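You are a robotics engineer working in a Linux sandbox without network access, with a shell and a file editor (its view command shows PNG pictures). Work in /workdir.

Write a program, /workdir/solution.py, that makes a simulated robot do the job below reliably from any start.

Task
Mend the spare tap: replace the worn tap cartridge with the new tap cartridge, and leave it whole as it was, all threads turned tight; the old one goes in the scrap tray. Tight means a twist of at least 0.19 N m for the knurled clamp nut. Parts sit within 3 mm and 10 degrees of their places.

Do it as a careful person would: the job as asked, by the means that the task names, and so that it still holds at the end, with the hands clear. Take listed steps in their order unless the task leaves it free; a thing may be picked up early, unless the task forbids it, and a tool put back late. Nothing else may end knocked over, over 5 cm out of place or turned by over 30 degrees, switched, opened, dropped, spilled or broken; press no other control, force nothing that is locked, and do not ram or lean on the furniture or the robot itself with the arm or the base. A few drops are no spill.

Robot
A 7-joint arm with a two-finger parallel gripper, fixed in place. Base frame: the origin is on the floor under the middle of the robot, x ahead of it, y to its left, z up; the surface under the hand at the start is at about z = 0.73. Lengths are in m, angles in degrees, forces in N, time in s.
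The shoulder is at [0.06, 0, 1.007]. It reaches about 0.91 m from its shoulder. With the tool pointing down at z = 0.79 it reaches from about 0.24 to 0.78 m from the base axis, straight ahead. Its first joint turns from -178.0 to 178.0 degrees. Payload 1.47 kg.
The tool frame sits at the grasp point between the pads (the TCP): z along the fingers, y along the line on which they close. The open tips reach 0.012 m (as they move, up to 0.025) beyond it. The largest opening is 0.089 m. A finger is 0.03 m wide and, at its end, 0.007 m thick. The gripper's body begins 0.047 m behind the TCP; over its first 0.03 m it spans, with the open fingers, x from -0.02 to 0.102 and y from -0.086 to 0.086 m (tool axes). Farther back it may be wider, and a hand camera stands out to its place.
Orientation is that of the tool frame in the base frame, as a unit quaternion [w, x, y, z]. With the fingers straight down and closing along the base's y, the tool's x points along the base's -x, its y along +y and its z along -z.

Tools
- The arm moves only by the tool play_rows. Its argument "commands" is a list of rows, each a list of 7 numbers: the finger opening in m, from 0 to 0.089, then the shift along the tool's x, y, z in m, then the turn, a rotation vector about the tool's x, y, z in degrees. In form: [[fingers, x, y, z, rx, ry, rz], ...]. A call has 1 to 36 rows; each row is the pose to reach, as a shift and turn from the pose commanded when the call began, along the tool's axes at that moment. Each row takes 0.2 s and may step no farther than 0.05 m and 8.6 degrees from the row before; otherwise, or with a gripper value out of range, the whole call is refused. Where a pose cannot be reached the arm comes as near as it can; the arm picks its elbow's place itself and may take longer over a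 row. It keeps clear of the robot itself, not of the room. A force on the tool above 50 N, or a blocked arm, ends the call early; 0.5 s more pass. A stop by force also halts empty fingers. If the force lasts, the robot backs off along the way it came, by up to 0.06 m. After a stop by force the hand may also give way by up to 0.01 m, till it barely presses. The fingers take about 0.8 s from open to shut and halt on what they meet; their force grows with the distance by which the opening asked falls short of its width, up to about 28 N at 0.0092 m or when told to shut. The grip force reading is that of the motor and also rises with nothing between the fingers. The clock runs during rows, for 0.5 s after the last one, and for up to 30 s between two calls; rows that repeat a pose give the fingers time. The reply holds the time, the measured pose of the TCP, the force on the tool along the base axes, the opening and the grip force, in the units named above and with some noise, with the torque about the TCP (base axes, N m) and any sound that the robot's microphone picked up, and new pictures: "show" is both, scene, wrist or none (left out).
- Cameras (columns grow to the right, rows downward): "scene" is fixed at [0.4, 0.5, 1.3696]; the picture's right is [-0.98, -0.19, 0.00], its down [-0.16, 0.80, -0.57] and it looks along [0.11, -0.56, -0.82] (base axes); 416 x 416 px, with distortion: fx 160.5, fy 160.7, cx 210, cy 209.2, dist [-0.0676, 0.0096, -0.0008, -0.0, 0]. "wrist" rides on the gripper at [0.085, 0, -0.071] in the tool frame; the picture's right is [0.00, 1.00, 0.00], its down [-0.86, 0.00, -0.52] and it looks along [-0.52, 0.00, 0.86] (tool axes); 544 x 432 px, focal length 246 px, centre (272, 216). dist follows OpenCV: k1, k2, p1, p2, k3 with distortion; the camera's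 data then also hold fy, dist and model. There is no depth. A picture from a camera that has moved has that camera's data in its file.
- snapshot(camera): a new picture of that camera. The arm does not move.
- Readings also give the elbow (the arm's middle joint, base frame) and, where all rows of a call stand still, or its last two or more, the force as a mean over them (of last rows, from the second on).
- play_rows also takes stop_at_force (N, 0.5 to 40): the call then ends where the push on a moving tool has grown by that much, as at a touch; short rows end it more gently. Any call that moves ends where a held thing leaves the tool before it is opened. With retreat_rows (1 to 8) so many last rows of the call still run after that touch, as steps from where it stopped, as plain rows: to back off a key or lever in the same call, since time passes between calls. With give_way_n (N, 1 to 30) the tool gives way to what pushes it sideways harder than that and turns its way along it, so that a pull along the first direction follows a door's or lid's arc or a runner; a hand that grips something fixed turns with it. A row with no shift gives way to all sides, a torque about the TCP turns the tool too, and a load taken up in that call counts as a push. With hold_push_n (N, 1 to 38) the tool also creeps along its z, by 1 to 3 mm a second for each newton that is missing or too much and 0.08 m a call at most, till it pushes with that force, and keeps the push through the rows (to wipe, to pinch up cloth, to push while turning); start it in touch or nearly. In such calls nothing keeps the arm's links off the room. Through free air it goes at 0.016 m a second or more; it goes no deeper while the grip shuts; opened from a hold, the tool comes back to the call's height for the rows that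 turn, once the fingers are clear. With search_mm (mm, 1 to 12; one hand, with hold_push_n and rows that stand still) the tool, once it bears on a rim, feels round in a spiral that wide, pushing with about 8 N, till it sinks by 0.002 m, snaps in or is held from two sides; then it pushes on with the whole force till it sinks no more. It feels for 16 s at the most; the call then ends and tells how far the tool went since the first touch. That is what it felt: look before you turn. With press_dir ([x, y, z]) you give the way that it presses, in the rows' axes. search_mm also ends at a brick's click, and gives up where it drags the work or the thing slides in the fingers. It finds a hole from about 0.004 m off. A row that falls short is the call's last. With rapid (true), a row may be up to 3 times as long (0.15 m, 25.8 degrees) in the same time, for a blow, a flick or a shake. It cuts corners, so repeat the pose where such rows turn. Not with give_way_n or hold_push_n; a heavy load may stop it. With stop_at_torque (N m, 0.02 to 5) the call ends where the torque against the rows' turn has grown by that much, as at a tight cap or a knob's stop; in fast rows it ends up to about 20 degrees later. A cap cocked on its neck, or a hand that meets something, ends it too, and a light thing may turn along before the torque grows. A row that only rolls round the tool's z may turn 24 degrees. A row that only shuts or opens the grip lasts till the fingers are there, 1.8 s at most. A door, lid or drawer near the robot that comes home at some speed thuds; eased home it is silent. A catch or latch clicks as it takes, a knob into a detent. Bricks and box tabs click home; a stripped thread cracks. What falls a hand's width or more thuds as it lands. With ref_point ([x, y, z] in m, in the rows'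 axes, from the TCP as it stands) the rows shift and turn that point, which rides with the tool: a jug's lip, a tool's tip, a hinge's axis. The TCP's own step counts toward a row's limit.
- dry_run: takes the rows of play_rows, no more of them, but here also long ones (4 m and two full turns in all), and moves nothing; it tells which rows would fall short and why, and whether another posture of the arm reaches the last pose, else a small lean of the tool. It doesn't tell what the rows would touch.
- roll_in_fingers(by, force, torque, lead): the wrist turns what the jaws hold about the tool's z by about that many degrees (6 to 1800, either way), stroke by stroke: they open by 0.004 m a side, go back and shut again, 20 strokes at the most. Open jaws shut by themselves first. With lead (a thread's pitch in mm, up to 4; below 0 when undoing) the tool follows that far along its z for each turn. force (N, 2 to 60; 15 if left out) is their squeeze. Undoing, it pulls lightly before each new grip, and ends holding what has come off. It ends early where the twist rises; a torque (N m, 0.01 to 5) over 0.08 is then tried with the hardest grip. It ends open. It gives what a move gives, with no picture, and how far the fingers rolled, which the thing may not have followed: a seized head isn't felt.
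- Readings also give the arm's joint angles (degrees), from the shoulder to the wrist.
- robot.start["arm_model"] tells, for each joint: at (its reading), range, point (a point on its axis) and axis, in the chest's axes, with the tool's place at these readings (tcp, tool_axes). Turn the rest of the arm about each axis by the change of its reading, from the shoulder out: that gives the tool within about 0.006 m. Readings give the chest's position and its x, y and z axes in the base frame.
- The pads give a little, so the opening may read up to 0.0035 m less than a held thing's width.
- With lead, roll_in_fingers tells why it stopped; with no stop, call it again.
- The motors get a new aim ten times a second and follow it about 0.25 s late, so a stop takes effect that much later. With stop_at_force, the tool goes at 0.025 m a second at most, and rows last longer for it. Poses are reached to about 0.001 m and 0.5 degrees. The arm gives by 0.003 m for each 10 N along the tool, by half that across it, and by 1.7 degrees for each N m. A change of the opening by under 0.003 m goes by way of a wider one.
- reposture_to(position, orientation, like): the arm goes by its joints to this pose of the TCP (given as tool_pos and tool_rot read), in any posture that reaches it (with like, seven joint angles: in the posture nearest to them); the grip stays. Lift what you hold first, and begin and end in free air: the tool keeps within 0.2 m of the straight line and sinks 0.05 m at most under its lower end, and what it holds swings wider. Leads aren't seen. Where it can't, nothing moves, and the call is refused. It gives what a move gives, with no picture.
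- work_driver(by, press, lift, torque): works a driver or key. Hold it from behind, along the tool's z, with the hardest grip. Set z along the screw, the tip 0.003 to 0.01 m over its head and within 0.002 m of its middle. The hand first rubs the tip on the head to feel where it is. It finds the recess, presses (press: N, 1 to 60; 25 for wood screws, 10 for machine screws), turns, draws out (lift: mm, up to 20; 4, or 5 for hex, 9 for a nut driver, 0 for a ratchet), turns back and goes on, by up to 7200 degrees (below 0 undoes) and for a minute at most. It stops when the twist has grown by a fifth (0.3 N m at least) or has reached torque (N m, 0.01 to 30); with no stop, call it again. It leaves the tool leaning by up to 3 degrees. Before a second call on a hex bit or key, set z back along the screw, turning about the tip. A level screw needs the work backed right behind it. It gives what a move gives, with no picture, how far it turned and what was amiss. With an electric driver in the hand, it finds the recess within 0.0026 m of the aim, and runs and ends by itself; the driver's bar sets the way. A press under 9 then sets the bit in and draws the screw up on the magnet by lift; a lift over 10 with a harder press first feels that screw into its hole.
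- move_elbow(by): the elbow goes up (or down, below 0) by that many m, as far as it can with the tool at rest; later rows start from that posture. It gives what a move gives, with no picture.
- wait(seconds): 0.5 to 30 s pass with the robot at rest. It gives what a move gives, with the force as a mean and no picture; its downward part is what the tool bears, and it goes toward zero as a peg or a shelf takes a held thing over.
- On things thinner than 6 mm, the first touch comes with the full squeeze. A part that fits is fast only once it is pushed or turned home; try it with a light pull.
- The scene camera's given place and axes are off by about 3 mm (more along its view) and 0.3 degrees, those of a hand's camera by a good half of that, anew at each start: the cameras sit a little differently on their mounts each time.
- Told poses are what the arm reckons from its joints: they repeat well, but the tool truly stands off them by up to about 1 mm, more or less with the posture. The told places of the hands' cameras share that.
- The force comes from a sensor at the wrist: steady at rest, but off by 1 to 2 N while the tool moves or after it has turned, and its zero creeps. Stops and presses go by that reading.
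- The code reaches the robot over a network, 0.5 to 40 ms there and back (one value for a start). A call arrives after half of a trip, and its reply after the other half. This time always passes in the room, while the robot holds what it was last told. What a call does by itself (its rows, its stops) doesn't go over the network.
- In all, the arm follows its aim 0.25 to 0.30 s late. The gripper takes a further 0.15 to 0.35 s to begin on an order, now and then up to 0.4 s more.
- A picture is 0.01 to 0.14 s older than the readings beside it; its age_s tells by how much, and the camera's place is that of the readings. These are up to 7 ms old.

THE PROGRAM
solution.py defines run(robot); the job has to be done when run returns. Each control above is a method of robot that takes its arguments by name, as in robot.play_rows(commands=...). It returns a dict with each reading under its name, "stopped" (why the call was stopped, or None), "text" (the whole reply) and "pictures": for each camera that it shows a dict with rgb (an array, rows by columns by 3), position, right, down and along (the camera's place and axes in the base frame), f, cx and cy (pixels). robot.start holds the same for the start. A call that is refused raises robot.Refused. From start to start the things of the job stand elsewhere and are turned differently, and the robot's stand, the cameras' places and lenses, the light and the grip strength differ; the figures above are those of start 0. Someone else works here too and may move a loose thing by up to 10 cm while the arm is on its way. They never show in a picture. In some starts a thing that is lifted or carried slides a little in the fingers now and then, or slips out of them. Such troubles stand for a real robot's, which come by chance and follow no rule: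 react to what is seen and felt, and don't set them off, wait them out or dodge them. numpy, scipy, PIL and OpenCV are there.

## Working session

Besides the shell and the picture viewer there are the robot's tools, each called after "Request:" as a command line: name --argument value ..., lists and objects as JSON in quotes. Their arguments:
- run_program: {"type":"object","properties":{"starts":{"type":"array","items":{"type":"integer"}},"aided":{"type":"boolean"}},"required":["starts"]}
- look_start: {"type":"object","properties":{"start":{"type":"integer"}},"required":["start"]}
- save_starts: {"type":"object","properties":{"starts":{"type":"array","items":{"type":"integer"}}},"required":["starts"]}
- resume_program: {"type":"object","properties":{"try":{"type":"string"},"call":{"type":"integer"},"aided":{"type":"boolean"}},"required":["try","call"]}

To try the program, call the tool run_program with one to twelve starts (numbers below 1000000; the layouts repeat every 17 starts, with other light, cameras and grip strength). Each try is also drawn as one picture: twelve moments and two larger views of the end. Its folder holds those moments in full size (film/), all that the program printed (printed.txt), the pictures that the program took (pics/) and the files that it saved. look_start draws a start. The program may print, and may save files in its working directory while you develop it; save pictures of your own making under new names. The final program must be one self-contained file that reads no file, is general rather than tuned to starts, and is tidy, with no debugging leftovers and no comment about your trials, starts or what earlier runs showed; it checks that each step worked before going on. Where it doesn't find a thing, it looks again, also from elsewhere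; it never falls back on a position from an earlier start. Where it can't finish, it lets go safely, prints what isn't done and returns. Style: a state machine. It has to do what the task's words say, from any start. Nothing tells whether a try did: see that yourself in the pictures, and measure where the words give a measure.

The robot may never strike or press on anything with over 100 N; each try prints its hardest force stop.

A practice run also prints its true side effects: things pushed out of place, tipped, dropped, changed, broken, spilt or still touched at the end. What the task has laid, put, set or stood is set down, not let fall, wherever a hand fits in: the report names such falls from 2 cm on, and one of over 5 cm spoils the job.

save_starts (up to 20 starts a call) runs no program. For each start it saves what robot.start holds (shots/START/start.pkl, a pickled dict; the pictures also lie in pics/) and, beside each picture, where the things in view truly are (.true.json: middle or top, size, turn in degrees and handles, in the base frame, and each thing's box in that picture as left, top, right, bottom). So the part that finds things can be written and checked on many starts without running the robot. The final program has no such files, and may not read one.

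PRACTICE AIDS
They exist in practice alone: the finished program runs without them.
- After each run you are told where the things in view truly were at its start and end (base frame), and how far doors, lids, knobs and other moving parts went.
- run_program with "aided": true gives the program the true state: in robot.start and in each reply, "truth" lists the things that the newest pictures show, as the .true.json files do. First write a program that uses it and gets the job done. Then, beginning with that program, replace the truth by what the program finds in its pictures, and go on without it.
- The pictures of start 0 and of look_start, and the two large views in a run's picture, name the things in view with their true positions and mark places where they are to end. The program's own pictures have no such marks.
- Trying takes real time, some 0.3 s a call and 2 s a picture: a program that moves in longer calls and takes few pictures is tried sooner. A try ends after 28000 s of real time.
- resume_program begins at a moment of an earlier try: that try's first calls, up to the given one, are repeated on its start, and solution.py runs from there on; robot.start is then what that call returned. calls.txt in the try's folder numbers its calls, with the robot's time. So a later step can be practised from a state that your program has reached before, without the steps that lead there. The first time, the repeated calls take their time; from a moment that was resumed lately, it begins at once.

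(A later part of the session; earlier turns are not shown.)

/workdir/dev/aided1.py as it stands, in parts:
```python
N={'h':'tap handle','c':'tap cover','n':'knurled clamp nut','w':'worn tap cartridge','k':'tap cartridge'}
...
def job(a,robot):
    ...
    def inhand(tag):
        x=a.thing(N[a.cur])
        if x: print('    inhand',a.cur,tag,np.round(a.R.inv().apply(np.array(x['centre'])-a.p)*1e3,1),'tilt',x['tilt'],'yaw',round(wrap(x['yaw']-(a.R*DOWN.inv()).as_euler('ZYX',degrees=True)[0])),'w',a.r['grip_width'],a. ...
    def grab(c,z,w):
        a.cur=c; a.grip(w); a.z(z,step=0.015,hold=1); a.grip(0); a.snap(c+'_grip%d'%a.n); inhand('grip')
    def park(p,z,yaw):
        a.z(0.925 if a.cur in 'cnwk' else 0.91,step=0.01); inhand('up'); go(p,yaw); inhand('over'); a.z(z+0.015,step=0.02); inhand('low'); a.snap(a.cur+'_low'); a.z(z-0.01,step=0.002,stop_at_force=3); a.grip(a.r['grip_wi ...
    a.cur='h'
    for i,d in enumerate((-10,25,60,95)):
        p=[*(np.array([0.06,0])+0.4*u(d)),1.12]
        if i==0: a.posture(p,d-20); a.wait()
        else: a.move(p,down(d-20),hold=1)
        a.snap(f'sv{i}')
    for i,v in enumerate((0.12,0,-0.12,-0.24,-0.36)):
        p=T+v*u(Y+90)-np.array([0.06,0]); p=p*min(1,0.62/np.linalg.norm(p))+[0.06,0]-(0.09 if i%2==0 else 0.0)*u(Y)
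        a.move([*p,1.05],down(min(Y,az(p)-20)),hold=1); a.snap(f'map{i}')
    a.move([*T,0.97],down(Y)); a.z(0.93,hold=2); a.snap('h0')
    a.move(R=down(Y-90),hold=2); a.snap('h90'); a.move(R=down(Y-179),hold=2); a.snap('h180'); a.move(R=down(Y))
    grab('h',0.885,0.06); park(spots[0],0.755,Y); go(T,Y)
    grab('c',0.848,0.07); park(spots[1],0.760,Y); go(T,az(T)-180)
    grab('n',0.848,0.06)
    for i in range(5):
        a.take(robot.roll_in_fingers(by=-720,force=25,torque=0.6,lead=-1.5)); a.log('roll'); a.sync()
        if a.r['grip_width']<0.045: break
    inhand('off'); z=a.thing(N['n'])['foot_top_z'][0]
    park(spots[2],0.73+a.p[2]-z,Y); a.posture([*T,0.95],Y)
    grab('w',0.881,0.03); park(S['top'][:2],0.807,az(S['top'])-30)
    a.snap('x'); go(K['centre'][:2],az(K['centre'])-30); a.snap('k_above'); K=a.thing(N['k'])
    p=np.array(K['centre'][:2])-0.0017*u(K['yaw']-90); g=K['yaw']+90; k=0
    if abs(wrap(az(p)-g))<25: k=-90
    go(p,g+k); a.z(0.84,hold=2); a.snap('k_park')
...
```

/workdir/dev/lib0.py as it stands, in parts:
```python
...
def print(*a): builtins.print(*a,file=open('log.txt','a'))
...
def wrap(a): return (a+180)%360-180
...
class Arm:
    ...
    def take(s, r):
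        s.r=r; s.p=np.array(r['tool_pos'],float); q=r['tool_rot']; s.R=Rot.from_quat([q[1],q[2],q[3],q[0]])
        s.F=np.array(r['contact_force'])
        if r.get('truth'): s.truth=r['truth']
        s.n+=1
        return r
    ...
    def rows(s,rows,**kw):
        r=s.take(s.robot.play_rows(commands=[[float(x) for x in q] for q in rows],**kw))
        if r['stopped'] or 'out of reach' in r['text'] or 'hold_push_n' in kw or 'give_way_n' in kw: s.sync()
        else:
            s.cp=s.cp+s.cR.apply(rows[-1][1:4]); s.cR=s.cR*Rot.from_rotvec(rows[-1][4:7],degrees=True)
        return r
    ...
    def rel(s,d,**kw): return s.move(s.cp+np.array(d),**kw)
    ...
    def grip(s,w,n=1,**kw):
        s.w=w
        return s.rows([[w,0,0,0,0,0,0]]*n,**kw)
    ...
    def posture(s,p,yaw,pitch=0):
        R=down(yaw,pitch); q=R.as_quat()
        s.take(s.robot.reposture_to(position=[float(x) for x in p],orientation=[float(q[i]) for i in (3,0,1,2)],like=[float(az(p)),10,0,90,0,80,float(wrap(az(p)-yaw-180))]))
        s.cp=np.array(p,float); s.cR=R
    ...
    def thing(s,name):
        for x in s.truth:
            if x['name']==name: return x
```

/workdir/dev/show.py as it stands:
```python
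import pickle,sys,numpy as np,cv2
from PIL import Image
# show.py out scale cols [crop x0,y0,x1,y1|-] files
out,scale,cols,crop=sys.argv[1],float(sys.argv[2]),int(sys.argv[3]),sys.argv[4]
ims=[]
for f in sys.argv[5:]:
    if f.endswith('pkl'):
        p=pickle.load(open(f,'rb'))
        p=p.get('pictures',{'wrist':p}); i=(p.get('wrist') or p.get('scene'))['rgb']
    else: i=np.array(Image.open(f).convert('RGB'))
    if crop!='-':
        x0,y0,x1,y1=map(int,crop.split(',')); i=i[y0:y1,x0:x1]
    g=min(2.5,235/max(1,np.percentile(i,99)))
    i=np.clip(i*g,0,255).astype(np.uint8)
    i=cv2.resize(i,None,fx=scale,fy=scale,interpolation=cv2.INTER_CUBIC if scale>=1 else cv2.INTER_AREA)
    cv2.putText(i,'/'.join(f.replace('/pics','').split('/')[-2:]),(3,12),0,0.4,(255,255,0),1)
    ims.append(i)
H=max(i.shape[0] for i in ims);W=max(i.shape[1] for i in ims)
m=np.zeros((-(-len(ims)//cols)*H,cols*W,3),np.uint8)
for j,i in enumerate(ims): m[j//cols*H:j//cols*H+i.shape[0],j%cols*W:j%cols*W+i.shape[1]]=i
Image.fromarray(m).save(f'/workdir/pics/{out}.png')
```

```bash
cd /workdir; for s in 2 10 15 6 5; do echo == $s; dev/lg runs/011_start$s/log.txt | grep -E -A1 "roll|n grip" | grep -v '^--' | cut -c1-260| sed 's/mean force: [^]]*\]//'; done; grep -h inhand runs/011_start{0,5,6,10}/log.txt | awk '{printf "%s ", $0; if ($3=="low"||$3=="in") print ""}' | sed 's/inhand //g; s/ w 0.0[0-9]* [0-9.]*//g; s/  */ /g; s/yaw -90//g'
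```

```text
== 2
    inhand n grip [ 1.1  0.3 14.2] tilt 0 yaw 41 w 0.0415 27.7
60 roll 138.1 [0.6613 0.0465 0.8521] [ 4.4 -0.1 -0.6] d [0.3 0.5 4.1] F [0.0, -0.1, 0.1] T [0.01, 0.0, -0.01] w 0.0624 0.0 J [-16, 34, 26, 91, -18, 57, -168]  fingers rolled: -720.0 strokes: 5
61 roll 204.4 [0.6605 0.0467 0.8563] [ 4.2 -0.2 -0.4] d [-0.8  0.2  4.2] F [-0.2, -0.2, 0.2] T [0.03, -0.02, 0.0] w 0.0612 0.0 J [-19, 35, 30, 91, -20, 58, -167]  fingers rolled: -720.0 strokes: 5
62 roll 257.7 [0.6615 0.0464 0.8588] [-140.5    0.4    0. ] d [ 1.  -0.3  2.5] F [-0.3, -0.3, -0.1] T [0.05, -0.06, -0.02] w 0.0612 0.0 J [0, 31, 6, 92, -3, 56, -32]  fingers rolled: -275.0 strokes: 5 stopped: the twist at the w
63 roll 274.8 [0.6609 0.0457 0.8598] [-139.8    0.5   -0.1] d [-0.6 -0.7  1. ] F [-0.6, -0.3, 0.3] T [0.06, -0.09, -0.02] w 0.0624 0.0 J [-1, 31, 6, 92, -3, 56, -33]  fingers rolled: -54.0 strokes: 2 stopped: the twist at the wr
64 roll 291.9 [0.6613 0.0463 0.8606] [-139.7    0.4   -0.4] d [0.4 0.6 0.8] F [-0.3, -0.2, 0.1] T [0.04, -0.05, -0.02] w 0.0624 0.2 J [-1, 31, 6, 91, -3, 56, -33]  fingers rolled: -54.0 strokes: 2 stopped: the twist at the wrist
    inhand n off [-0.6  0.2 20.6] tilt 0 yaw -173 w 0.0624 0.2
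== 10
    inhand n grip [ 0.4  0.3 14.3] tilt 0 yaw 55 w 0.042 27.6
60 roll 150.3 [0.4845 0.3004 0.8509] [-145.    -0.2    0.4] d [-0.5  0.4  2.9] F [0.8, 0.7, 1.8] T [-0.11, 0.08, -0.04] w 0.0633 0.0 J [28, 17, 7, 114, -3, 48, 2]  fingers rolled: -720.0 strokes: 6
61 roll 204.4 [0.485  0.3002 0.8552] [34.9 -0.6  0.2] d [ 0.5 -0.2  4.3] F [-0.6, -0.5, -0.7] T [0.08, -0.08, 0.01] w 0.0612 0.1 J [-4, 22, 42, 114, -19, 49, -166]  fingers rolled: -720.0 strokes: 5
62 roll 246.4 [0.4849 0.2995 0.8578] [-69.2   0.4  -0.3] d [-0.1 -0.7  2.6] F [0.3, 0.4, 1.1] T [-0.06, 0.02, -0.03] w 0.0612 0.1 J [10, 18, 26, 114, -10, 49, -68]  fingers rolled: -251.0 strokes: 4 stopped: the twist at the wris
63 roll 263.7 [0.485  0.2996 0.8593] [-67.2   0.8  -0.3] d [0.1 0.1 1.5] F [0.4, 0.5, 0.9] T [-0.08, 0.03, -0.03] w 0.0623 0.0 J [10, 18, 26, 114, -9, 49, -71]  fingers rolled: -55.0 strokes: 2 stopped: the twist at the wrist rose
64 roll 279.1 [0.485  0.2998 0.8599] [-94.6   0.5  -0.3] d [0.  0.2 0.6] F [0.2, 0.4, 1.5] T [-0.06, 0.0, -0.04] w 0.0623 0.0 J [13, 18, 22, 114, -8, 49, -44]  fingers rolled: -32.0 strokes: 2 stopped: the twist at the wrist rose t
    inhand n off [ 0.   0.1 19.9] tilt 0 yaw -176 w 0.0623 0.0
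== 15
    inhand n grip [ 0.2  0.1 14. ] tilt 0 yaw 43 w 0.0412 27.8
60 roll 148.2 [0.3848 0.3501 0.8512] [-132.8    0.6    0.3] d [-0.2  0.1  3.2] F [1.7, 1.4, 0.0] T [-0.19, 0.26, -0.03] w 0.0612 0.0 J [30, 10, 17, 125, -5, 44, 3]  fingers rolled: -720.0 strokes: 6
61 roll 202.4 [0.3848 0.3497 0.855 ] [42.1 -0.7  0.7] d [ 0.  -0.4  3.8] F [-0.3, 0.1, -0.1] T [-0.02, -0.05, 0.01] w 0.0616 0.0 J [5, 13, 42, 125, -11, 45, -166]  fingers rolled: -720.0 strokes: 5
62 roll 245.5 [0.3851 0.3511 0.8577] [-80.8   1.   -0.2] d [0.3 1.4 2.7] F [1.0, 1.1, 0.3] T [-0.15, 0.16, -0.01] w 0.0612 0.0 J [5, 13, 42, 124, -10, 46, -44]  fingers rolled: -295.0 strokes: 4 stopped: the twist at the wrist ros
63 roll 262.1 [0.3848 0.3525 0.8589] [-81.1   0.8  -0.1] d [-0.3  1.4  1.2] F [1.0, 1.0, 0.4] T [-0.13, 0.16, -0.02] w 0.0632 0.0 J [7, 12, 41, 124, -10, 46, -44]  fingers rolled: -54.0 strokes: 2 stopped: the twist at the wrist r
64 roll 279.0 [0.3843 0.354  0.8596] [-82.3   0.7  -0.2] d [-0.5  1.5  0.7] F [1.1, 0.9, -0.1] T [-0.12, 0.18, -0.02] w 0.0625 0.1 J [8, 12, 39, 123, -10, 46, -43]  fingers rolled: -54.0 strokes: 2 stopped: the twist at the wrist 
    inhand n off [-4.3  0.2 19.5] tilt 0 yaw -173 w 0.0625 0.1
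== 6
    inhand n grip [-0.   0.1 13.6] tilt 0 yaw 53 w 0.0418 27.9
60 roll 153.4 [0.5848 0.3999 0.8506] [-143.    -0.1   -0.1] d [-0.2 -0.1  2.6] F [-0.3, 0.6, 0.1] T [-0.01, -0.01, -0.12] w 0.0623 0.1 J [34, 44, 3, 71, -3, 63, 1]  fingers rolled: -720.0 strokes: 6
61 roll 221.0 [0.5845 0.3995 0.8553] [-142.8    0.    -0.1] d [-0.3 -0.4  4.7] F [-0.3, 0.8, 0.2] T [-0.02, -0.01, -0.12] w 0.0611 0.0 J [32, 44, 6, 71, -5, 64, 2]  fingers rolled: -720.0 strokes: 6
62 roll 245.1 [0.5847 0.3998 0.8606] [27.1 -0.1  0.1] d [0.2 0.3 5.3] F [0.3, 0.1, -0.9] T [-0.03, 0.05, 0.01] w 0.0409 27.7 J [14, 49, 36, 70, -29, 68, -155] fingers rolled: -350.0 strokes: 3 stopped: it has come off its thread and is still held
    inhand n off [-0.3  0.  15.6] tilt 0 yaw -135 w 0.0409 27.7
    inhand n grip [-1.2  0.1 12.9] tilt 0 yaw -135 w 0.0409 28.4
    inhand n up [-0.8 -0.  12.8] tilt 0 yaw -135 w 0.0409 27.9
115 roll 377.9 [0.5847 0.3997 0.8506] [37.1 -0.3  0. ] d [-0.6 -0.5 -3.1] F [0.1, 0.0, -0.4] T [-0.05, -0.01, 0.07] w 0.0611 0.1 J [54, 47, -26, 72, 21, 65, 169]  fingers rolled: 720.0 strokes: 5
        {'knurled clamp nut', 'centre': [0.585, 0.4, 0.837], 'yaw': 82.0, 'tilt': 0, 'foot_top_z': [0.824, 0.851]}
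116 roll 450.0 [0.5845 0.3993 0.8487] [-137.2    0.9   -0.1] d [-0.2 -0.4 -1.9] F [-0.1, 0.2, -0.3] T [-0.04, -0.02, 0.0] w 0.0617 0.1 J [29, 44, 11, 73, -8, 62, -1]  fingers rolled: 710.0 strokes: 7 stopped: the twist at the wr
        {'knurled clamp nut', 'centre': [0.585, 0.4, 0.834], 'yaw': 86.0, 'tilt': 0, 'foot_top_z': [0.821, 0.848]}
== 5
    inhand n grip [ 0.4 -0.4 14.7] tilt 0 yaw 45 w 0.0408 27.6
60 roll 140.7 [0.0603 0.5553 0.8509] [89.7  0.2 -0.6] d [0.3 0.3 2.9] F [-1.4, -0.4, 0.9] T [0.05, -0.2, 0.03] w 0.0616 0.0 J [42, 38, 57, 103, -38, 60, -155]  fingers rolled: -720.0 strokes: 5
61 roll 204.0 [0.0604 0.5554 0.8546] [89.8 -0.6  0. ] d [0.1 0.1 3.7] F [-1.5, -0.4, 0.6] T [0.05, -0.22, 0.03] w 0.0612 0.1 J [39, 39, 60, 104, -40, 60, -154]  fingers rolled: -720.0 strokes: 5
62 roll 222.6 [0.0613 0.5543 0.8601] [99.8 -0.9 -0.3] d [ 0.9 -1.1  5.5] F [-1.5, -0.4, 0.0] T [0.05, -0.21, 0.03] w 0.0408 27.9 J [37, 40, 63, 104, -41, 61, -163] fingers rolled: -190.0 strokes: 2 stopped: it has come off its thread and is still held
    inhand n off [-0.5  0.3 14.1] tilt 1 yaw 45 w 0.0408 27.9
    inhand n grip [-0.1 -0.4 12.4] tilt 0 yaw 45 w 0.0408 27.7
    inhand n up [-0.7  0.7 12.5] tilt 0 yaw 45 w 0.0408 27.9
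118 roll 376.4 [0.061  0.5552 0.8503] [-90.2   0.2  -0.5] d [ 0.6  0.  -2.7] F [0.0, 0.0, -0.1] T [-0.01, -0.01, 0.0] w 0.0616 0.1 J [60, 27, 33, 105, -18, 52, 12]  fingers rolled: 720.0 strokes: 6
        {'knurled clamp nut', 'centre': [0.06, 0.555, 0.837], 'yaw': -45.0, 'tilt': 0, 'foot_top_z': [0.824, 0.851]}
119 roll 439.1 [0.0606 0.5546 0.8494] [-87.2  -0.2  -0.3] d [-0.4 -0.6 -0.9] F [-0.2, 0.3, -0.1] T [-0.05, -0.02, 0.0] w 0.0616 0.1 J [59, 28, 34, 105, -19, 52, 10]  fingers rolled: 700.0 strokes: 7 stopped: the twist at the wri
        {'knurled clamp nut', 'centre': [0.06, 0.555, 0.834], 'yaw': -43.0, 'tilt': 0, 'foot_top_z': [0.821, 0.848]}
 h grip [29. -0.1 11.9] tilt 0  h up [29.3 -0.3 12.4] tilt 0  h over [29.4 -0. 11.7] tilt 1  h low [29.5 0.4 12.5] tilt 0  
 c grip [ 0. -0.2 11.7] tilt 0  c up [-0.2 -0.3 12.3] tilt 0  h grip [28.5 0.4 11.9] tilt 0  h up [28.9 0.2 12. ] tilt 0  h over [28.7 0.2 11.6] tilt 0  h low [29.5 0.3 11.8] tilt 0  
 c grip [ 0.6 0.2 12.1] tilt 0  c up [ 0.1 -0.4 11.9] tilt 0  c over [ 0.3 0.2 12.2] tilt 0  c low [-0.3 -0. 12.1] tilt 0  
 n grip [ 0.4 -0.4 14.7] tilt 0 yaw 45 n off [-0.5 0.3 14.1] tilt 1 yaw 45 n up [-0.9 -0.2 13.8] tilt 1 yaw 45 n over [ 0. 0.4 18.3] tilt 1 yaw 45 n low [-0.2 0.1 18.2] tilt 1 yaw 45 
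 w grip [ 1.5 0.2 39.8] tilt 0  w up [ 1.4 -0.1 39.2] tilt 0  w over [ 1. 0.8 41.4] tilt 0  w low [ 1.4 -0.5 41.1] tilt 0  
 k grip [ 1.5 0.1 38.3] tilt 0  k up [ 0.8 -0.2 38.4] tilt 0  k over [ 1.8 0.6 37.8] tilt 0  k in [ 1.7 -0.6 38.2] tilt 0  
 n grip [-0.1 -0.4 12.4] tilt 0 yaw 45 n up [-0.7 0.7 12.5] tilt 0 yaw 45 n over [-0.7 -0.4 12.4] tilt 1 yaw 45 n in [-0.2 -0.4 13. ] tilt 0 yaw 45 
 c grip [ 0. 0.2 11.9] tilt 0  c up [ 0.1 -0.4 12.6] tilt 0  c over [ 0.5 -0. 12.4] tilt 0  c in [ 0.6 0. 12. ] tilt 0  
 h grip [28.5 -0.4 13.3] tilt 0  h up [28.6 0.8 13.6] tilt 0  h over [28.6 0.1 13. ] tilt 0  h in [28.2 0.5 13. ] tilt 0  
 h grip [28.8 0.2 11.9] tilt 0  h up [28.7 0.4 12.6] tilt 0  h over [29. 0.4 12. ] tilt 0  h low [29.3 0. 11.9] tilt 0  
 c grip [-0.7 0. 12.6] tilt 0  c up [-1.4 0.4 12.3] tilt 0  c over [-1.1 0.2 12.2] tilt 0  c low [-0.7 0.5 12.6] tilt 0  
 n grip [-0. 0.1 13.6] tilt 0 yaw 53 n off [-0.3 0. 15.6] tilt 0 yaw -135 n up [-0.1 0.4 15.3] tilt 0 yaw -135 n over [-0.2 0.6 14.5] tilt 0 yaw -135 n low [ 0.1 0.5 15.4] tilt 0 yaw -135 
 w grip [ 1.9 -0.2 38.9] tilt 0  w up [ 1.3 0.1 39.1] tilt 0  w over [ 1.2 0.7 38.8] tilt 0  w low [ 1.9 0.3 39.4] tilt 0  
 k grip [-0.5 -1.1 39.3] tilt 0 yaw 0 k up [ 0.2 -1. 39. ] tilt 0 yaw 0 k over [ 0.2 -1.2 38.5] tilt 0 yaw 0 k in [ 0.1 -1.6 39. ] tilt 0 yaw 0 
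 n grip [-1.2 0.1 12.9] tilt 0 yaw -135 n up [-0.8 -0. 12.8] tilt 0 yaw -135 n over [-0.6 -0.8 13.7] tilt 0 yaw -134 n in [-0.3 0. 13.7] tilt 0 yaw -134 
 c grip [-0. -0.1 12.1] tilt 0  c up [ 0.2 0.3 12. ] tilt 0  c over [-0.3 -0.1 12.7] tilt 0  c in [-0. 0.2 12.2] tilt 0  
 h grip [28.7 0.8 11.8] tilt 0  h up [28.7 0.6 11.7] tilt 0  h over [29.2 -0.1 11. ] tilt 0  h in [28.9 0.4 11.6] tilt 0  
 h grip [29.1 -0.1 11.9] tilt 0  h up [29.1 0.1 12.1] tilt 0  h over [29.2 0.2 11.7] tilt 0  h low [28.6 -0.1 12.2] tilt 0  
 c grip [-0.2 -0. 12.3] tilt 0  c up [-0.5 0.2 12. ] tilt 0  c over [ 0.2 -0.4 12.7] tilt 0  c low [-0.2 0.1 12. ] tilt 0  
 n grip [ 0.4 0.3 14.3] tilt 0 yaw 55 n off [ 0. 0.1 19.9] tilt 0 yaw -176 n up [ 0.6 0.4 59.9] tilt 0 yaw -176 n over [ 0.1 0.7 59.7] tilt 0 yaw -176 
```

```bash
cd /workdir; python3 - <<'E'
s=open('dev/aided1.py').read()
i=s.index("    for i,d in enumerate((-10"); j=s.index("    grab('h',0.885")
s=s[:i]+"    a.posture([*T,0.97],Y)\n"+s[j:]
s=s.replace("<0.72","<0.69")
i=s.index("    for i in range(5):\n        a.take(robot.roll")
s=s[:i]+'''    tot=0
    def L(tag):
        x=a.thing(N['n']); r=a.r; w=a.thing(N['w'])
        print(tag,round(tot),'z %.1f cz %.1f'%(a.p[2]*1e3,a.cp[2]*1e3),'F',r.get('mean force',r['contact_force']),'Tz',r['wrist_torque'][2],'w',r['grip_width'],'J',int(r['joint angles'][2]),int(r['joint angles'][6]),'nut',x['foot_top_z'][0],x['yaw'],'cart',w['yaw'],r.get('heard',''),(r['stopped'] or '')[:60])
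    def turn(d,lead=1.5,hold=2,astep=8,**kw):
        nonlocal tot
        n=int(np.ceil(abs(d)/astep)); R0=a.R
        a.rows([[a.w,0,0,lead*1e-3*d/360*min(1,(i+1)/n),0,0,d*min(1,(i+1)/n)] for i in range(n+hold)],**kw)
        if a.w==0: tot+=d+wrap((R0.inv()*a.R).as_rotvec(degrees=True)[2]-d)
    def back(to=120):
        a.grip(0.052); turn(to-a.r['joint angles'][6],0,1,20); L('open'); a.grip(0); L('shut')
    L('start')
    for i in range(8): turn(-3); L('break')
    for i in range(12):
        turn(3); L('tight')
        if abs(a.r['wrist_torque'][2])>0.45: break
    for i in range(5):
        back(); turn(-240); L('stroke')
    for i in range(3):
        back()
        for j in range(4):
            turn(-60,stop_at_torque=0.4); L('part')
            z=a.cp[2]; a.z(z+0.0012,hold=2); L('   pull'); a.z(z,hold=1)
    for j in range(10): a.rel([0,0,0.001],hold=2); L('   lift')
'''
open('solution.py','w').write(open('dev/lib0.py').read()+s)
E
```

```text
(no output)
```

Request:
run_program --starts '[15,6]' --aided true

```text
start 15: the program ran to its end; ended at 217 s after 126 calls; force stops 0; side effects: tr nut is still touched; picture: runs/012_start15/film.png
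truly, at the start (base frame, m): tap cartridge middle [0.388, 0.258, 0.764], turned -106.0 degrees; tap cover middle [0.385, 0.35, 0.836], turned -90.0 degrees; tap handle middle [0.356, 0.35, 0.873], turned -90.0 degrees; scrap top [0.483, 0.063, 0.734], turned -119.0 degrees
truly, at the end (base frame, m): tap cartridge middle [0.388, 0.258, 0.764], turned -106.0 degrees; knurled clamp nut middle [0.385, 0.35, 0.851], turned 28.0 degrees; tap cover middle [0.345, 0.52, 0.748], turned -90.0 degrees; tap handle middle [0.317, 0.45, 0.743], turned -90.0 degrees; worn tap cartridge middle [0.383, 0.35, 0.842], turned -90.0 degrees; scrap top [0.483, 0.063, 0.734], turned -119.0 degrees; tap leaflet middle [0.583, 0.374, 0.863], turned -92.0 degrees; scrap tray middle [0.483, 0.063, 0.742], turned -119.0 degrees; pump barrel middle [0.325, -0.035, 0.792], turned 0.0 degrees

start 6: the program ran to its end; ended at 221 s after 123 calls; force stops 0; side effects: tr nut is still touched; picture: runs/012_start6/film.png
truly, at the start (base frame, m): tap cartridge middle [0.6, 0.276, 0.764], turned -71.0 degrees; tap cover middle [0.585, 0.4, 0.836], turned -90.0 degrees; tap handle middle [0.556, 0.4, 0.873], turned -90.0 degrees; scrap top [0.653, 0.115, 0.734], turned -119.0 degrees; pump barrel middle [0.525, 0.015, 0.792], turned 0.0 degrees
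truly, at the end (base frame, m): tap cartridge middle [0.6, 0.276, 0.764], turned -71.0 degrees; knurled clamp nut middle [0.585, 0.4, 0.85], turned 22.0 degrees; tap cover middle [0.545, 0.161, 0.748], turned -90.0 degrees; tap handle middle [0.516, 0.23, 0.743], turned -90.0 degrees; worn tap cartridge middle [0.583, 0.4, 0.842], turned -90.0 degrees; scrap top [0.653, 0.115, 0.734], turned -119.0 degrees; tap leaflet middle [0.789, 0.438, 0.863], turned -90.0 degrees; scrap tray middle [0.653, 0.115, 0.742], turned -119.0 degrees; pump barrel middle [0.525, 0.015, 0.792], turned 0.0 degrees
```

```bash
cd /workdir; grep -v inhand runs/012_start15/log.txt; grep -v inhand runs/012_start6/log.txt | sed -n '1,25p;45,80p' | cut -c1-150
```

```text
start 0 z 848.7 cz 848.0 F [1.12, 1.2, 0.65] Tz -0.04 w 0.0412 J -31 -6 nut 0.821 -90.0 cart -90.0  
break -3 z 848.7 cz 848.0 F [1.26, 0.84, 0.37] Tz -0.38 w 0.0412 J -30 -8 nut 0.821 -87.0 cart -90.0  
break -5 z 848.7 cz 848.0 F [0.67, 1.15, 0.05] Tz -0.34 w 0.0412 J -30 -11 nut 0.821 -85.0 cart -90.0  
break -8 z 848.7 cz 848.0 F [1.27, 0.62, 0.38] Tz -0.33 w 0.0412 J -29 -14 nut 0.821 -82.0 cart -90.0  
break -12 z 848.7 cz 848.0 F [1.67, 0.57, 0.16] Tz -0.27 w 0.0412 J -29 -17 nut 0.821 -79.0 cart -90.0  
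break -14 z 848.8 cz 848.1 F [1.29, 0.58, 0.32] Tz -0.25 w 0.0412 J -28 -20 nut 0.821 -76.0 cart -90.0  
break -18 z 848.8 cz 848.1 F [1.04, 1.1, 0.46] Tz -0.21 w 0.0412 J -28 -23 nut 0.821 -72.0 cart -90.0  
break -21 z 848.8 cz 848.1 F [1.38, 1.03, 0.29] Tz -0.17 w 0.0412 J -27 -26 nut 0.821 -69.0 cart -90.0  
break -24 z 848.8 cz 848.1 F [1.77, 0.55, 0.32] Tz -0.1 w 0.0412 J -27 -29 nut 0.821 -66.0 cart -90.0  
tight -21 z 848.8 cz 848.1 F [1.6, 0.63, 0.17] Tz 0.09 w 0.0412 J -27 -26 nut 0.821 -69.0 cart -90.0  
tight -18 z 848.8 cz 848.1 F [1.65, 0.47, 0.21] Tz 0.12 w 0.0412 J -27 -23 nut 0.821 -71.0 cart -90.0  
tight -15 z 848.8 cz 848.1 F [0.76, -0.09, 0.71] Tz 0.17 w 0.0412 J -28 -20 nut 0.821 -74.0 cart -90.0  
tight -12 z 848.8 cz 848.0 F [0.41, -1.61, 1.05] Tz 0.22 w 0.0412 J -28 -17 nut 0.821 -77.0 cart -90.0  
tight -9 z 848.7 cz 848.0 F [0.67, -1.34, 0.96] Tz 0.25 w 0.0412 J -28 -14 nut 0.821 -80.0 cart -90.0  
tight -7 z 848.7 cz 848.0 F [1.84, 0.29, 0.19] Tz 0.28 w 0.0412 J -28 -12 nut 0.821 -83.0 cart -90.0  
tight -4 z 848.7 cz 848.0 F [1.86, 0.4, 0.26] Tz 0.31 w 0.0412 J -28 -9 nut 0.821 -86.0 cart -90.0  
tight -1 z 848.7 cz 848.0 F [1.59, 0.38, 0.56] Tz 0.3 w 0.0412 J -29 -6 nut 0.821 -89.0 cart -90.0  
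tight 2 z 848.7 cz 848.0 F [2.45, 1.11, 0.46] Tz 0.41 w 0.0409 J -29 -3 nut 0.821 -90.0 cart -90.0  
tight 5 z 848.7 cz 848.0 F [1.49, -0.46, 0.76] Tz 0.61 w 0.0412 J -29 -1 nut 0.821 -90.0 cart -90.0  
open 5 z 848.9 cz 848.0 F [1.1, 0.8, 0.1] Tz -0.01 w 0.0517 J -48 114 nut 0.821 -90.0 cart -90.0  
shut 5 z 849.0 cz 848.0 F [1.32, 0.69, 0.36] Tz -0.01 w 0.0416 J -48 114 nut 0.821 -90.0 cart -90.0  
stroke -235 z 850.1 cz 849.0 F [-2.46, 0.26, 1.02] Tz -0.01 w 0.0409 J -18 -117 nut 0.822 146.0 cart -90.0  
open -235 z 849.5 cz 849.0 F [1.6, 0.9, 0.3] Tz -0.02 w 0.0524 J -47 112 nut 0.822 146.0 cart -90.0  
shut -235 z 849.6 cz 849.0 F [1.72, 0.99, 0.6] Tz -0.02 w 0.0412 J -47 112 nut 0.822 146.0 cart -90.0  
stroke -476 z 850.6 cz 850.0 F [0.78, -0.09, 0.25] Tz 0.02 w 0.0412 J -18 -120 nut 0.823 27.0 cart -90.0  
open -476 z 850.8 cz 850.0 F [1.1, 0.7, 0.5] Tz -0.02 w 0.0517 J -47 112 nut 0.823 27.0 cart -90.0  
shut -476 z 850.9 cz 850.0 F [1.4, 0.8, 0.31] Tz -0.03 w 0.0412 J -47 112 nut 0.823 27.0 cart -90.0  
stroke -716 z 852.3 cz 851.0 F [3.45, -0.3, 0.37] Tz -0.03 w 0.0412 J -18 -119 nut 0.824 -93.0 cart -90.0  
open -716 z 851.9 cz 851.0 F [1.1, 0.8, 0.1] Tz -0.02 w 0.0517 J -46 112 nut 0.824 -93.0 cart -90.0  
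shut -716 z 852.0 cz 851.0 F [1.31, 0.87, 0.18] Tz -0.03 w 0.0412 J -46 112 nut 0.824 -93.0 cart -90.0  
stroke -956 z 852.9 cz 852.0 F [0.67, -0.25, 0.34] Tz 0.02 w 0.0412 J -18 -120 nut 0.825 147.0 cart -90.0  
open -956 z 852.8 cz 852.0 F [1.1, 0.3, 0.5] Tz -0.02 w 0.0517 J -44 113 nut 0.825 147.0 cart -90.0  
shut -956 z 853.0 cz 852.0 F [1.13, 0.58, 0.49] Tz -0.02 w 0.0412 J -44 113 nut 0.825 147.0 cart -90.0  
stroke -1196 z 854.1 cz 853.0 F [0.72, -0.36, 0.63] Tz 0.06 w 0.0412 J -14 -119 nut 0.826 27.0 cart -90.0  
open -1196 z 853.6 cz 853.0 F [1.4, 1.2, 0.6] Tz -0.01 w 0.0517 J -45 112 nut 0.826 27.0 cart -90.0  
shut -1196 z 853.7 cz 853.0 F [1.39, 1.13, 0.79] Tz -0.01 w 0.0412 J -45 112 nut 0.826 27.0 cart -90.0  
part -1256 z 854.0 cz 853.2 F [0.43, -0.02, -0.22] Tz 0.01 w 0.0412 J -35 55 nut 0.826 87.0 cart -90.0  
   pull -1256 z 854.0 cz 854.4 F [1.06, 0.67, -2.62] Tz 0.02 w 0.0412 J -35 55 nut 0.826 87.0 cart -90.0  
part -1316 z 854.2 cz 853.5 F [-0.21, -0.25, -0.4] Tz 0.03 w 0.0412 J -30 -2 nut 0.826 147.0 cart -90.0  
   pull -1316 z 854.2 cz 854.7 F [0.52, 0.45, -2.75] Tz 0.03 w 0.0412 J -30 -2 nut 0.826 147.0 cart -90.0  
part -1376 z 854.5 cz 853.7 F [-0.15, -0.61, 0.16] Tz -0.01 w 0.0412 J -21 -61 nut 0.827 -153.0 cart -90.0  
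   pull -1376 z 854.5 cz 854.9 F [0.51, -0.08, -2.32] Tz 0.0 w 0.0412 J -21 -61 nut 0.827 -153.0 cart -90.0  
part -1436 z 854.7 cz 854.0 F [1.09, -0.58, -0.03] Tz -0.01 w 0.0412 J -17 -120 nut 0.827 -93.0 cart -90.0  
   pull -1436 z 854.7 cz 855.2 F [1.6, 0.19, -2.05] Tz 0.01 w 0.0412 J -17 -120 nut 0.827 -92.0 cart -90.0  
open -1436 z 854.7 cz 854.0 F [0.0, 0.5, 0.0] Tz -0.01 w 0.0517 J -43 113 nut 0.827 -92.0 cart -90.0  
shut -1436 z 854.9 cz 854.0 F [-0.13, 0.74, 0.05] Tz -0.01 w 0.0412 J -43 113 nut 0.827 -92.0 cart -90.0  
part -1496 z 854.9 cz 854.2 F [0.2, 0.03, 0.07] Tz -0.01 w 0.0412 J -36 55 nut 0.827 -32.0 cart -90.0  
   pull -1496 z 856.0 cz 855.4 F [0.09, -0.44, -0.8] Tz -0.01 w 0.0412 J -36 55 nut 0.828 -32.0 cart -90.0  
part -1556 z 855.1 cz 854.5 F [0.05, -0.32, 0.27] Tz 0.0 w 0.0412 J -27 -2 nut 0.827 28.0 cart -90.0  
   pull -1556 z 855.9 cz 855.7 F [-0.23, -0.33, -0.55] Tz 0.01 w 0.0412 J -27 -2 nut 0.828 28.0 cart -90.0  
part -1616 z 855.0 cz 854.7 F [-0.18, -0.18, -0.32] Tz 0.01 w 0.0412 J -22 -61 nut 0.827 88.0 cart -90.0  
   pull -1616 z 856.0 cz 855.9 F [-0.1, -0.18, -1.14] Tz 0.01 w 0.0412 J -22 -60 nut 0.827 88.0 cart -90.0  
part -1676 z 855.2 cz 855.0 F [-0.66, -0.19, 0.22] Tz 0.02 w 0.0412 J -14 -119 nut 0.827 148.0 cart -90.0  
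   pull -1676 z 856.0 cz 856.2 F [-0.84, -0.47, -0.32] Tz 0.02 w 0.0412 J -14 -119 nut 0.828 148.0 cart -90.0  
open -1676 z 855.1 cz 855.0 F [0.3, 0.3, 0.2] Tz 0.0 w 0.0517 J -43 112 nut 0.827 148.0 cart -90.0  
shut -1676 z 855.0 cz 855.0 F [-0.03, 0.24, 0.37] Tz 0.0 w 0.0412 J -43 112 nut 0.827 148.0 cart -90.0  
part -1736 z 855.3 cz 855.2 F [0.6, -0.01, -0.09] Tz -0.01 w 0.0412 J -34 56 nut 0.827 -152.0 cart -90.0  
   pull -1736 z 856.3 cz 856.4 F [0.62, -0.19, -0.13] Tz -0.01 w 0.0412 J -34 56 nut 0.828 -152.0 cart -90.0  
part -1796 z 855.2 cz 855.5 F [-0.12, -0.35, -0.3] Tz 0.0 w 0.0412 J -28 -2 nut 0.827 -92.0 cart -90.0  
   pull -1796 z 857.0 cz 856.7 F [-0.19, -0.13, -0.42] Tz 0.0 w 0.0412 J -28 -2 nut 0.829 -92.0 cart -90.0  
part -1855 z 856.2 cz 855.7 F [0.09, -0.33, -0.85] Tz 0.01 w 0.0412 J -19 -60 nut 0.828 -32.0 cart -90.0  
   pull -1855 z 856.9 cz 856.9 F [0.05, -0.03, -0.88] Tz 0.01 w 0.0412 J -19 -60 nut 0.829 -32.0 cart -90.0  
part -1916 z 855.8 cz 856.0 F [-1.01, -0.9, -0.39] Tz 0.02 w 0.0412 J -16 -120 nut 0.827 28.0 cart -90.0  
   pull -1916 z 857.4 cz 857.2 F [-1.33, -0.72, -0.29] Tz 0.02 w 0.0412 J -16 -120 nut 0.829 28.0 cart -90.0  
   lift -1916 z 856.9 cz 857.0 F [-0.85, -0.59, -0.36] Tz 0.02 w 0.0412 J -16 -120 nut 0.829 28.0 cart -90.0  
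   lift -1916 z 857.7 cz 858.0 F [-0.81, -0.44, -0.21] Tz 0.02 w 0.0412 J -16 -120 nut 0.829 28.0 cart -90.0  
   lift -1916 z 858.7 cz 859.0 F [-1.41, -0.35, -0.66] Tz 0.02 w 0.0412 J -16 -119 nut 0.83 28.0 cart -90.0  
   lift -1916 z 860.0 cz 860.0 F [-1.2, -0.63, -0.68] Tz 0.02 w 0.0412 J -16 -119 nut 0.832 28.0 cart -90.0  
   lift -1916 z 860.8 cz 861.0 F [-1.13, -0.66, -0.47] Tz 0.02 w 0.0412 J -16 -119 nut 0.833 28.0 cart -90.0  
   lift -1916 z 861.5 cz 862.0 F [-1.27, -0.38, -0.24] Tz 0.02 w 0.0412 J -16 -119 nut 0.833 28.0 cart -90.0  
   lift -1916 z 862.5 cz 863.0 F [-1.19, -0.5, -0.25] Tz 0.01 w 0.0412 J -16 -119 nut 0.834 28.0 cart -90.0  
   lift -1916 z 863.9 cz 864.0 F [-1.12, -0.44, -0.49] Tz 0.02 w 0.0412 J -16 -119 nut 0.836 28.0 cart -90.0  
   lift -1916 z 864.6 cz 865.0 F [-1.02, -0.44, -0.69] Tz 0.02 w 0.0412 J -16 -119 nut 0.836 28.0 cart -90.0  
   lift -1916 z 865.6 cz 866.0 F [-1.09, -0.65, -0.52] Tz 0.02 w 0.0412 J -16 -119 nut 0.837 28.0 cart -90.0  
start 0 z 847.7 cz 848.0 F [-0.31, 0.32, -0.04] Tz -0.11 w 0.0418 J -2 -1 nut 0.821 -90.0 cart -90.0  
break -2 z 847.7 cz 848.0 F [-0.61, 0.48, 0.13] Tz -0.36 w 0.0415 J -2 -3 nut 0.821 -90.0 cart -90.0  
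break -6 z 847.7 cz 848.0 F [-0.49, 0.18, 0.23] Tz -0.27 w 0.0412 J -1 -6 nut 0.821 -90.0 cart -90.0  
break -8 z 847.7 cz 848.0 F [-1.28, -0.23, 0.23] Tz -0.45 w 0.0409 J -1 -8 nut 0.821 -89.0 cart -90.0  
break -11 z 847.7 cz 848.0 F [-2.98, -2.09, 0.93] Tz -0.46 w 0.0409 J 0 -11 nut 0.821 -86.0 cart -90.0  
break -14 z 847.8 cz 848.1 F [-2.76, -1.71, 0.83] Tz -0.44 w 0.0409 J 0 -14 nut 0.821 -83.0 cart -90.0  
break -17 z 847.8 cz 848.1 F [-3.35, -1.91, 0.88] Tz -0.39 w 0.0409 J 0 -17 nut 0.821 -80.0 cart -90.0  
break -20 z 847.8 cz 848.1 F [-3.11, -2.34, 0.8] Tz -0.35 w 0.0409 J 1 -20 nut 0.821 -77.0 cart -90.0  
break -23 z 847.8 cz 848.1 F [-2.9, -2.68, 0.85] Tz -0.31 w 0.0409 J 1 -22 nut 0.821 -74.0 cart -90.0  
tight -21 z 847.8 cz 848.1 F [-2.64, -2.78, 0.9] Tz 0.11 w 0.0409 J 1 -21 nut 0.821 -76.0 cart -90.0  
tight -18 z 847.8 cz 848.1 F [-2.85, -2.4, 0.84] Tz 0.17 w 0.0409 J 0 -18 nut 0.821 -79.0 cart -90.0  
tight -16 z 847.8 cz 848.1 F [-2.36, -2.17, 0.9] Tz 0.19 w 0.0409 J 0 -15 nut 0.821 -81.0 cart -90.0  
tight -13 z 847.8 cz 848.0 F [-2.22, -2.58, 0.69] Tz 0.22 w 0.0409 J 0 -12 nut 0.821 -84.0 cart -90.0  
tight -10 z 847.7 cz 848.0 F [-2.0, -2.85, 0.85] Tz 0.24 w 0.0409 J 0 -10 nut 0.821 -88.0 cart -90.0  
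tight -7 z 847.7 cz 848.0 F [-1.96, -2.79, 0.72] Tz 0.3 w 0.0409 J -1 -7 nut 0.821 -90.0 cart -90.0  
tight -4 z 847.6 cz 848.0 F [0.71, -0.23, 0.04] Tz 0.52 w 0.0415 J -1 -4 nut 0.821 -90.0 cart -90.0  
open -4 z 847.5 cz 848.0 F [-0.4, 0.3, -0.5] Tz -0.09 w 0.0521 J -22 111 nut 0.821 -90.0 cart -90.0  
shut -4 z 847.5 cz 848.0 F [-0.32, 0.32, -0.04] Tz -0.09 w 0.0418 J -22 111 nut 0.821 -90.0 cart -90.0  
stroke -244 z 848.8 cz 849.0 F [-1.72, -1.41, 0.1] Tz -0.02 w 0.0409 J 18 -111 nut 0.822 141.0 cart -90.0  
open -244 z 848.5 cz 849.0 F [-0.3, 0.4, -0.1] Tz -0.1 w 0.0515 J -23 102 nut 0.822 141.0 cart -90.0  
shut -244 z 848.5 cz 849.0 F [-0.39, 0.29, 0.04] Tz -0.09 w 0.0418 J -23 102 nut 0.822 141.0 cart -90.0  
stroke -484 z 849.5 cz 850.0 F [2.22, -0.34, -0.23] Tz -0.04 w 0.0418 J 20 -119 nut 0.823 21.0 cart -90.0  
open -484 z 849.5 cz 850.0 F [-0.3, 0.1, 0.0] Tz -0.07 w 0.0524 J -23 103 nut 0.823 21.0 cart -90.0  
shut -484 z 849.3 cz 850.0 F [-0.36, 0.35, -0.04] Tz -0.1 w 0.0418 J -23 102 nut 0.823 21.0 cart -90.0  
stroke -724 z 850.3 cz 851.0 F [-1.4, -1.27, -0.05] Tz 0.03 w 0.0418 J 20 -119 nut 0.824 -99.0 cart -90.0  
   pull -1504 z 854.3 cz 855.5 F [-0.09, 0.09, -0.74] Tz -0.02 w 0.0418 J -10 47 nut 0.828 -38.0 cart -90.0  
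part -1564 z 853.1 cz 854.5 F [0.02, -0.26, 0.16] Tz 0.01 w 0.0418 J -1 -9 nut 0.827 22.0 cart -90.0  
   pull -1564 z 854.5 cz 855.7 F [0.05, 0.0, -0.54] Tz 0.0 w 0.0418 J -1 -9 nut 0.828 22.0 cart -90.0  
part -1624 z 853.2 cz 854.8 F [0.47, -0.37, -0.11] Tz 0.04 w 0.0418 J 10 -64 nut 0.827 82.0 cart -90.0  
   pull -1624 z 855.0 cz 856.0 F [0.33, -0.08, -0.61] Tz 0.04 w 0.0418 J 10 -64 nut 0.829 82.0 cart -90.0  
part -1684 z 853.9 cz 855.0 F [0.14, -0.34, -0.7] Tz 0.05 w 0.0418 J 21 -120 nut 0.827 142.0 cart -90.0  
   pull -1684 z 854.6 cz 856.2 F [0.12, -0.37, -0.7] Tz 0.05 w 0.0418 J 21 -120 nut 0.828 142.0 cart -90.0  
open -1684 z 853.8 cz 855.0 F [0.1, -0.1, 0.1] Tz -0.03 w 0.0524 J -21 102 nut 0.827 142.0 cart -90.0  
shut -1684 z 853.9 cz 855.0 F [-0.08, 0.04, 0.21] Tz -0.03 w 0.0418 J -21 102 nut 0.827 142.0 cart -90.0  
part -1744 z 853.9 cz 855.3 F [-0.09, -0.1, -0.03] Tz -0.02 w 0.0418 J -12 46 nut 0.827 -158.0 cart -90.0  
   pull -1744 z 854.7 cz 856.5 F [-0.02, -0.08, -0.75] Tz -0.02 w 0.0418 J -12 46 nut 0.828 -158.0 cart -90.0  
part -1804 z 854.0 cz 855.5 F [0.02, -0.18, -0.07] Tz 0.01 w 0.0418 J 0 -8 nut 0.827 -98.0 cart -90.0  
   pull -1804 z 855.4 cz 856.7 F [-0.03, -0.06, -0.56] Tz 0.01 w 0.0418 J 0 -8 nut 0.828 -98.0 cart -90.0  
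part -1864 z 854.2 cz 855.8 F [-0.08, -0.96, 0.14] Tz 0.04 w 0.0418 J 10 -64 nut 0.827 -38.0 cart -90.0  
   pull -1864 z 855.4 cz 857.0 F [0.02, -0.63, -0.42] Tz 0.03 w 0.0418 J 10 -64 nut 0.828 -38.0 cart -90.0  
part -1924 z 854.3 cz 856.0 F [0.16, -0.56, -0.1] Tz 0.06 w 0.0418 J 21 -119 nut 0.827 22.0 cart -90.0  
   pull -1924 z 856.0 cz 857.2 F [-0.01, -0.36, -0.75] Tz 0.05 w 0.0418 J 21 -119 nut 0.829 22.0 cart -90.0  
   lift -1924 z 855.7 cz 857.0 F [0.08, -0.34, -0.77] Tz 0.06 w 0.0418 J 21 -119 nut 0.828 22.0 cart -90.0  
   lift -1924 z 856.4 cz 858.0 F [0.07, -0.34, -0.83] Tz 0.06 w 0.0418 J 21 -119 nut 0.829 22.0 cart -90.0  
   lift -1924 z 857.6 cz 859.0 F [0.08, -0.24, -0.78] Tz 0.06 w 0.0418 J 21 -119 nut 0.83 22.0 cart -90.0  
   lift -1924 z 858.3 cz 860.0 F [0.17, -0.28, -0.83] Tz 0.06 w 0.0418 J 21 -119 nut 0.831 22.0 cart -90.0  
   lift -1924 z 859.1 cz 861.0 F [0.06, -0.36, -0.82] Tz 0.05 w 0.0418 J 21 -119 nut 0.832 22.0 cart -90.0  
   lift -1924 z 860.4 cz 862.0 F [0.03, -0.26, -0.75] Tz 0.06 w 0.0418 J 22 -119 nut 0.833 22.0 cart -90.0  
   lift -1924 z 861.3 cz 863.0 F [0.01, -0.29, -0.7] Tz 0.06 w 0.0418 J 22 -119 nut 0.834 22.0 cart -90.0  
   lift -1924 z 862.1 cz 864.0 F [0.1, -0.26, -0.75] Tz 0.06 w 0.0418 J 22 -119 nut 0.835 22.0 cart -90.0  
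   lift -1924 z 863.2 cz 865.0 F [0.11, -0.29, -0.8] Tz 0.06 w 0.0418 J 22 -119 nut 0.836 22.0 cart -90.0  
   lift -1924 z 864.3 cz 866.0 F [0.12, -0.25, -0.89] Tz 0.06 w 0.0418 J 22 -119 nut 0.837 22.0 cart -90.0  
```

```bash
cd /workdir
python3 dev/show.py a 0.75 4 - runs/011_start15/{sv0,sv1,sv2,sv3,map0,map1,map2,map3}.pkl runs/011_start{0,2,5,6,7,10,13}/map1.pkl runs/011_start2/map4.pkl
```

```text
(no output)
```

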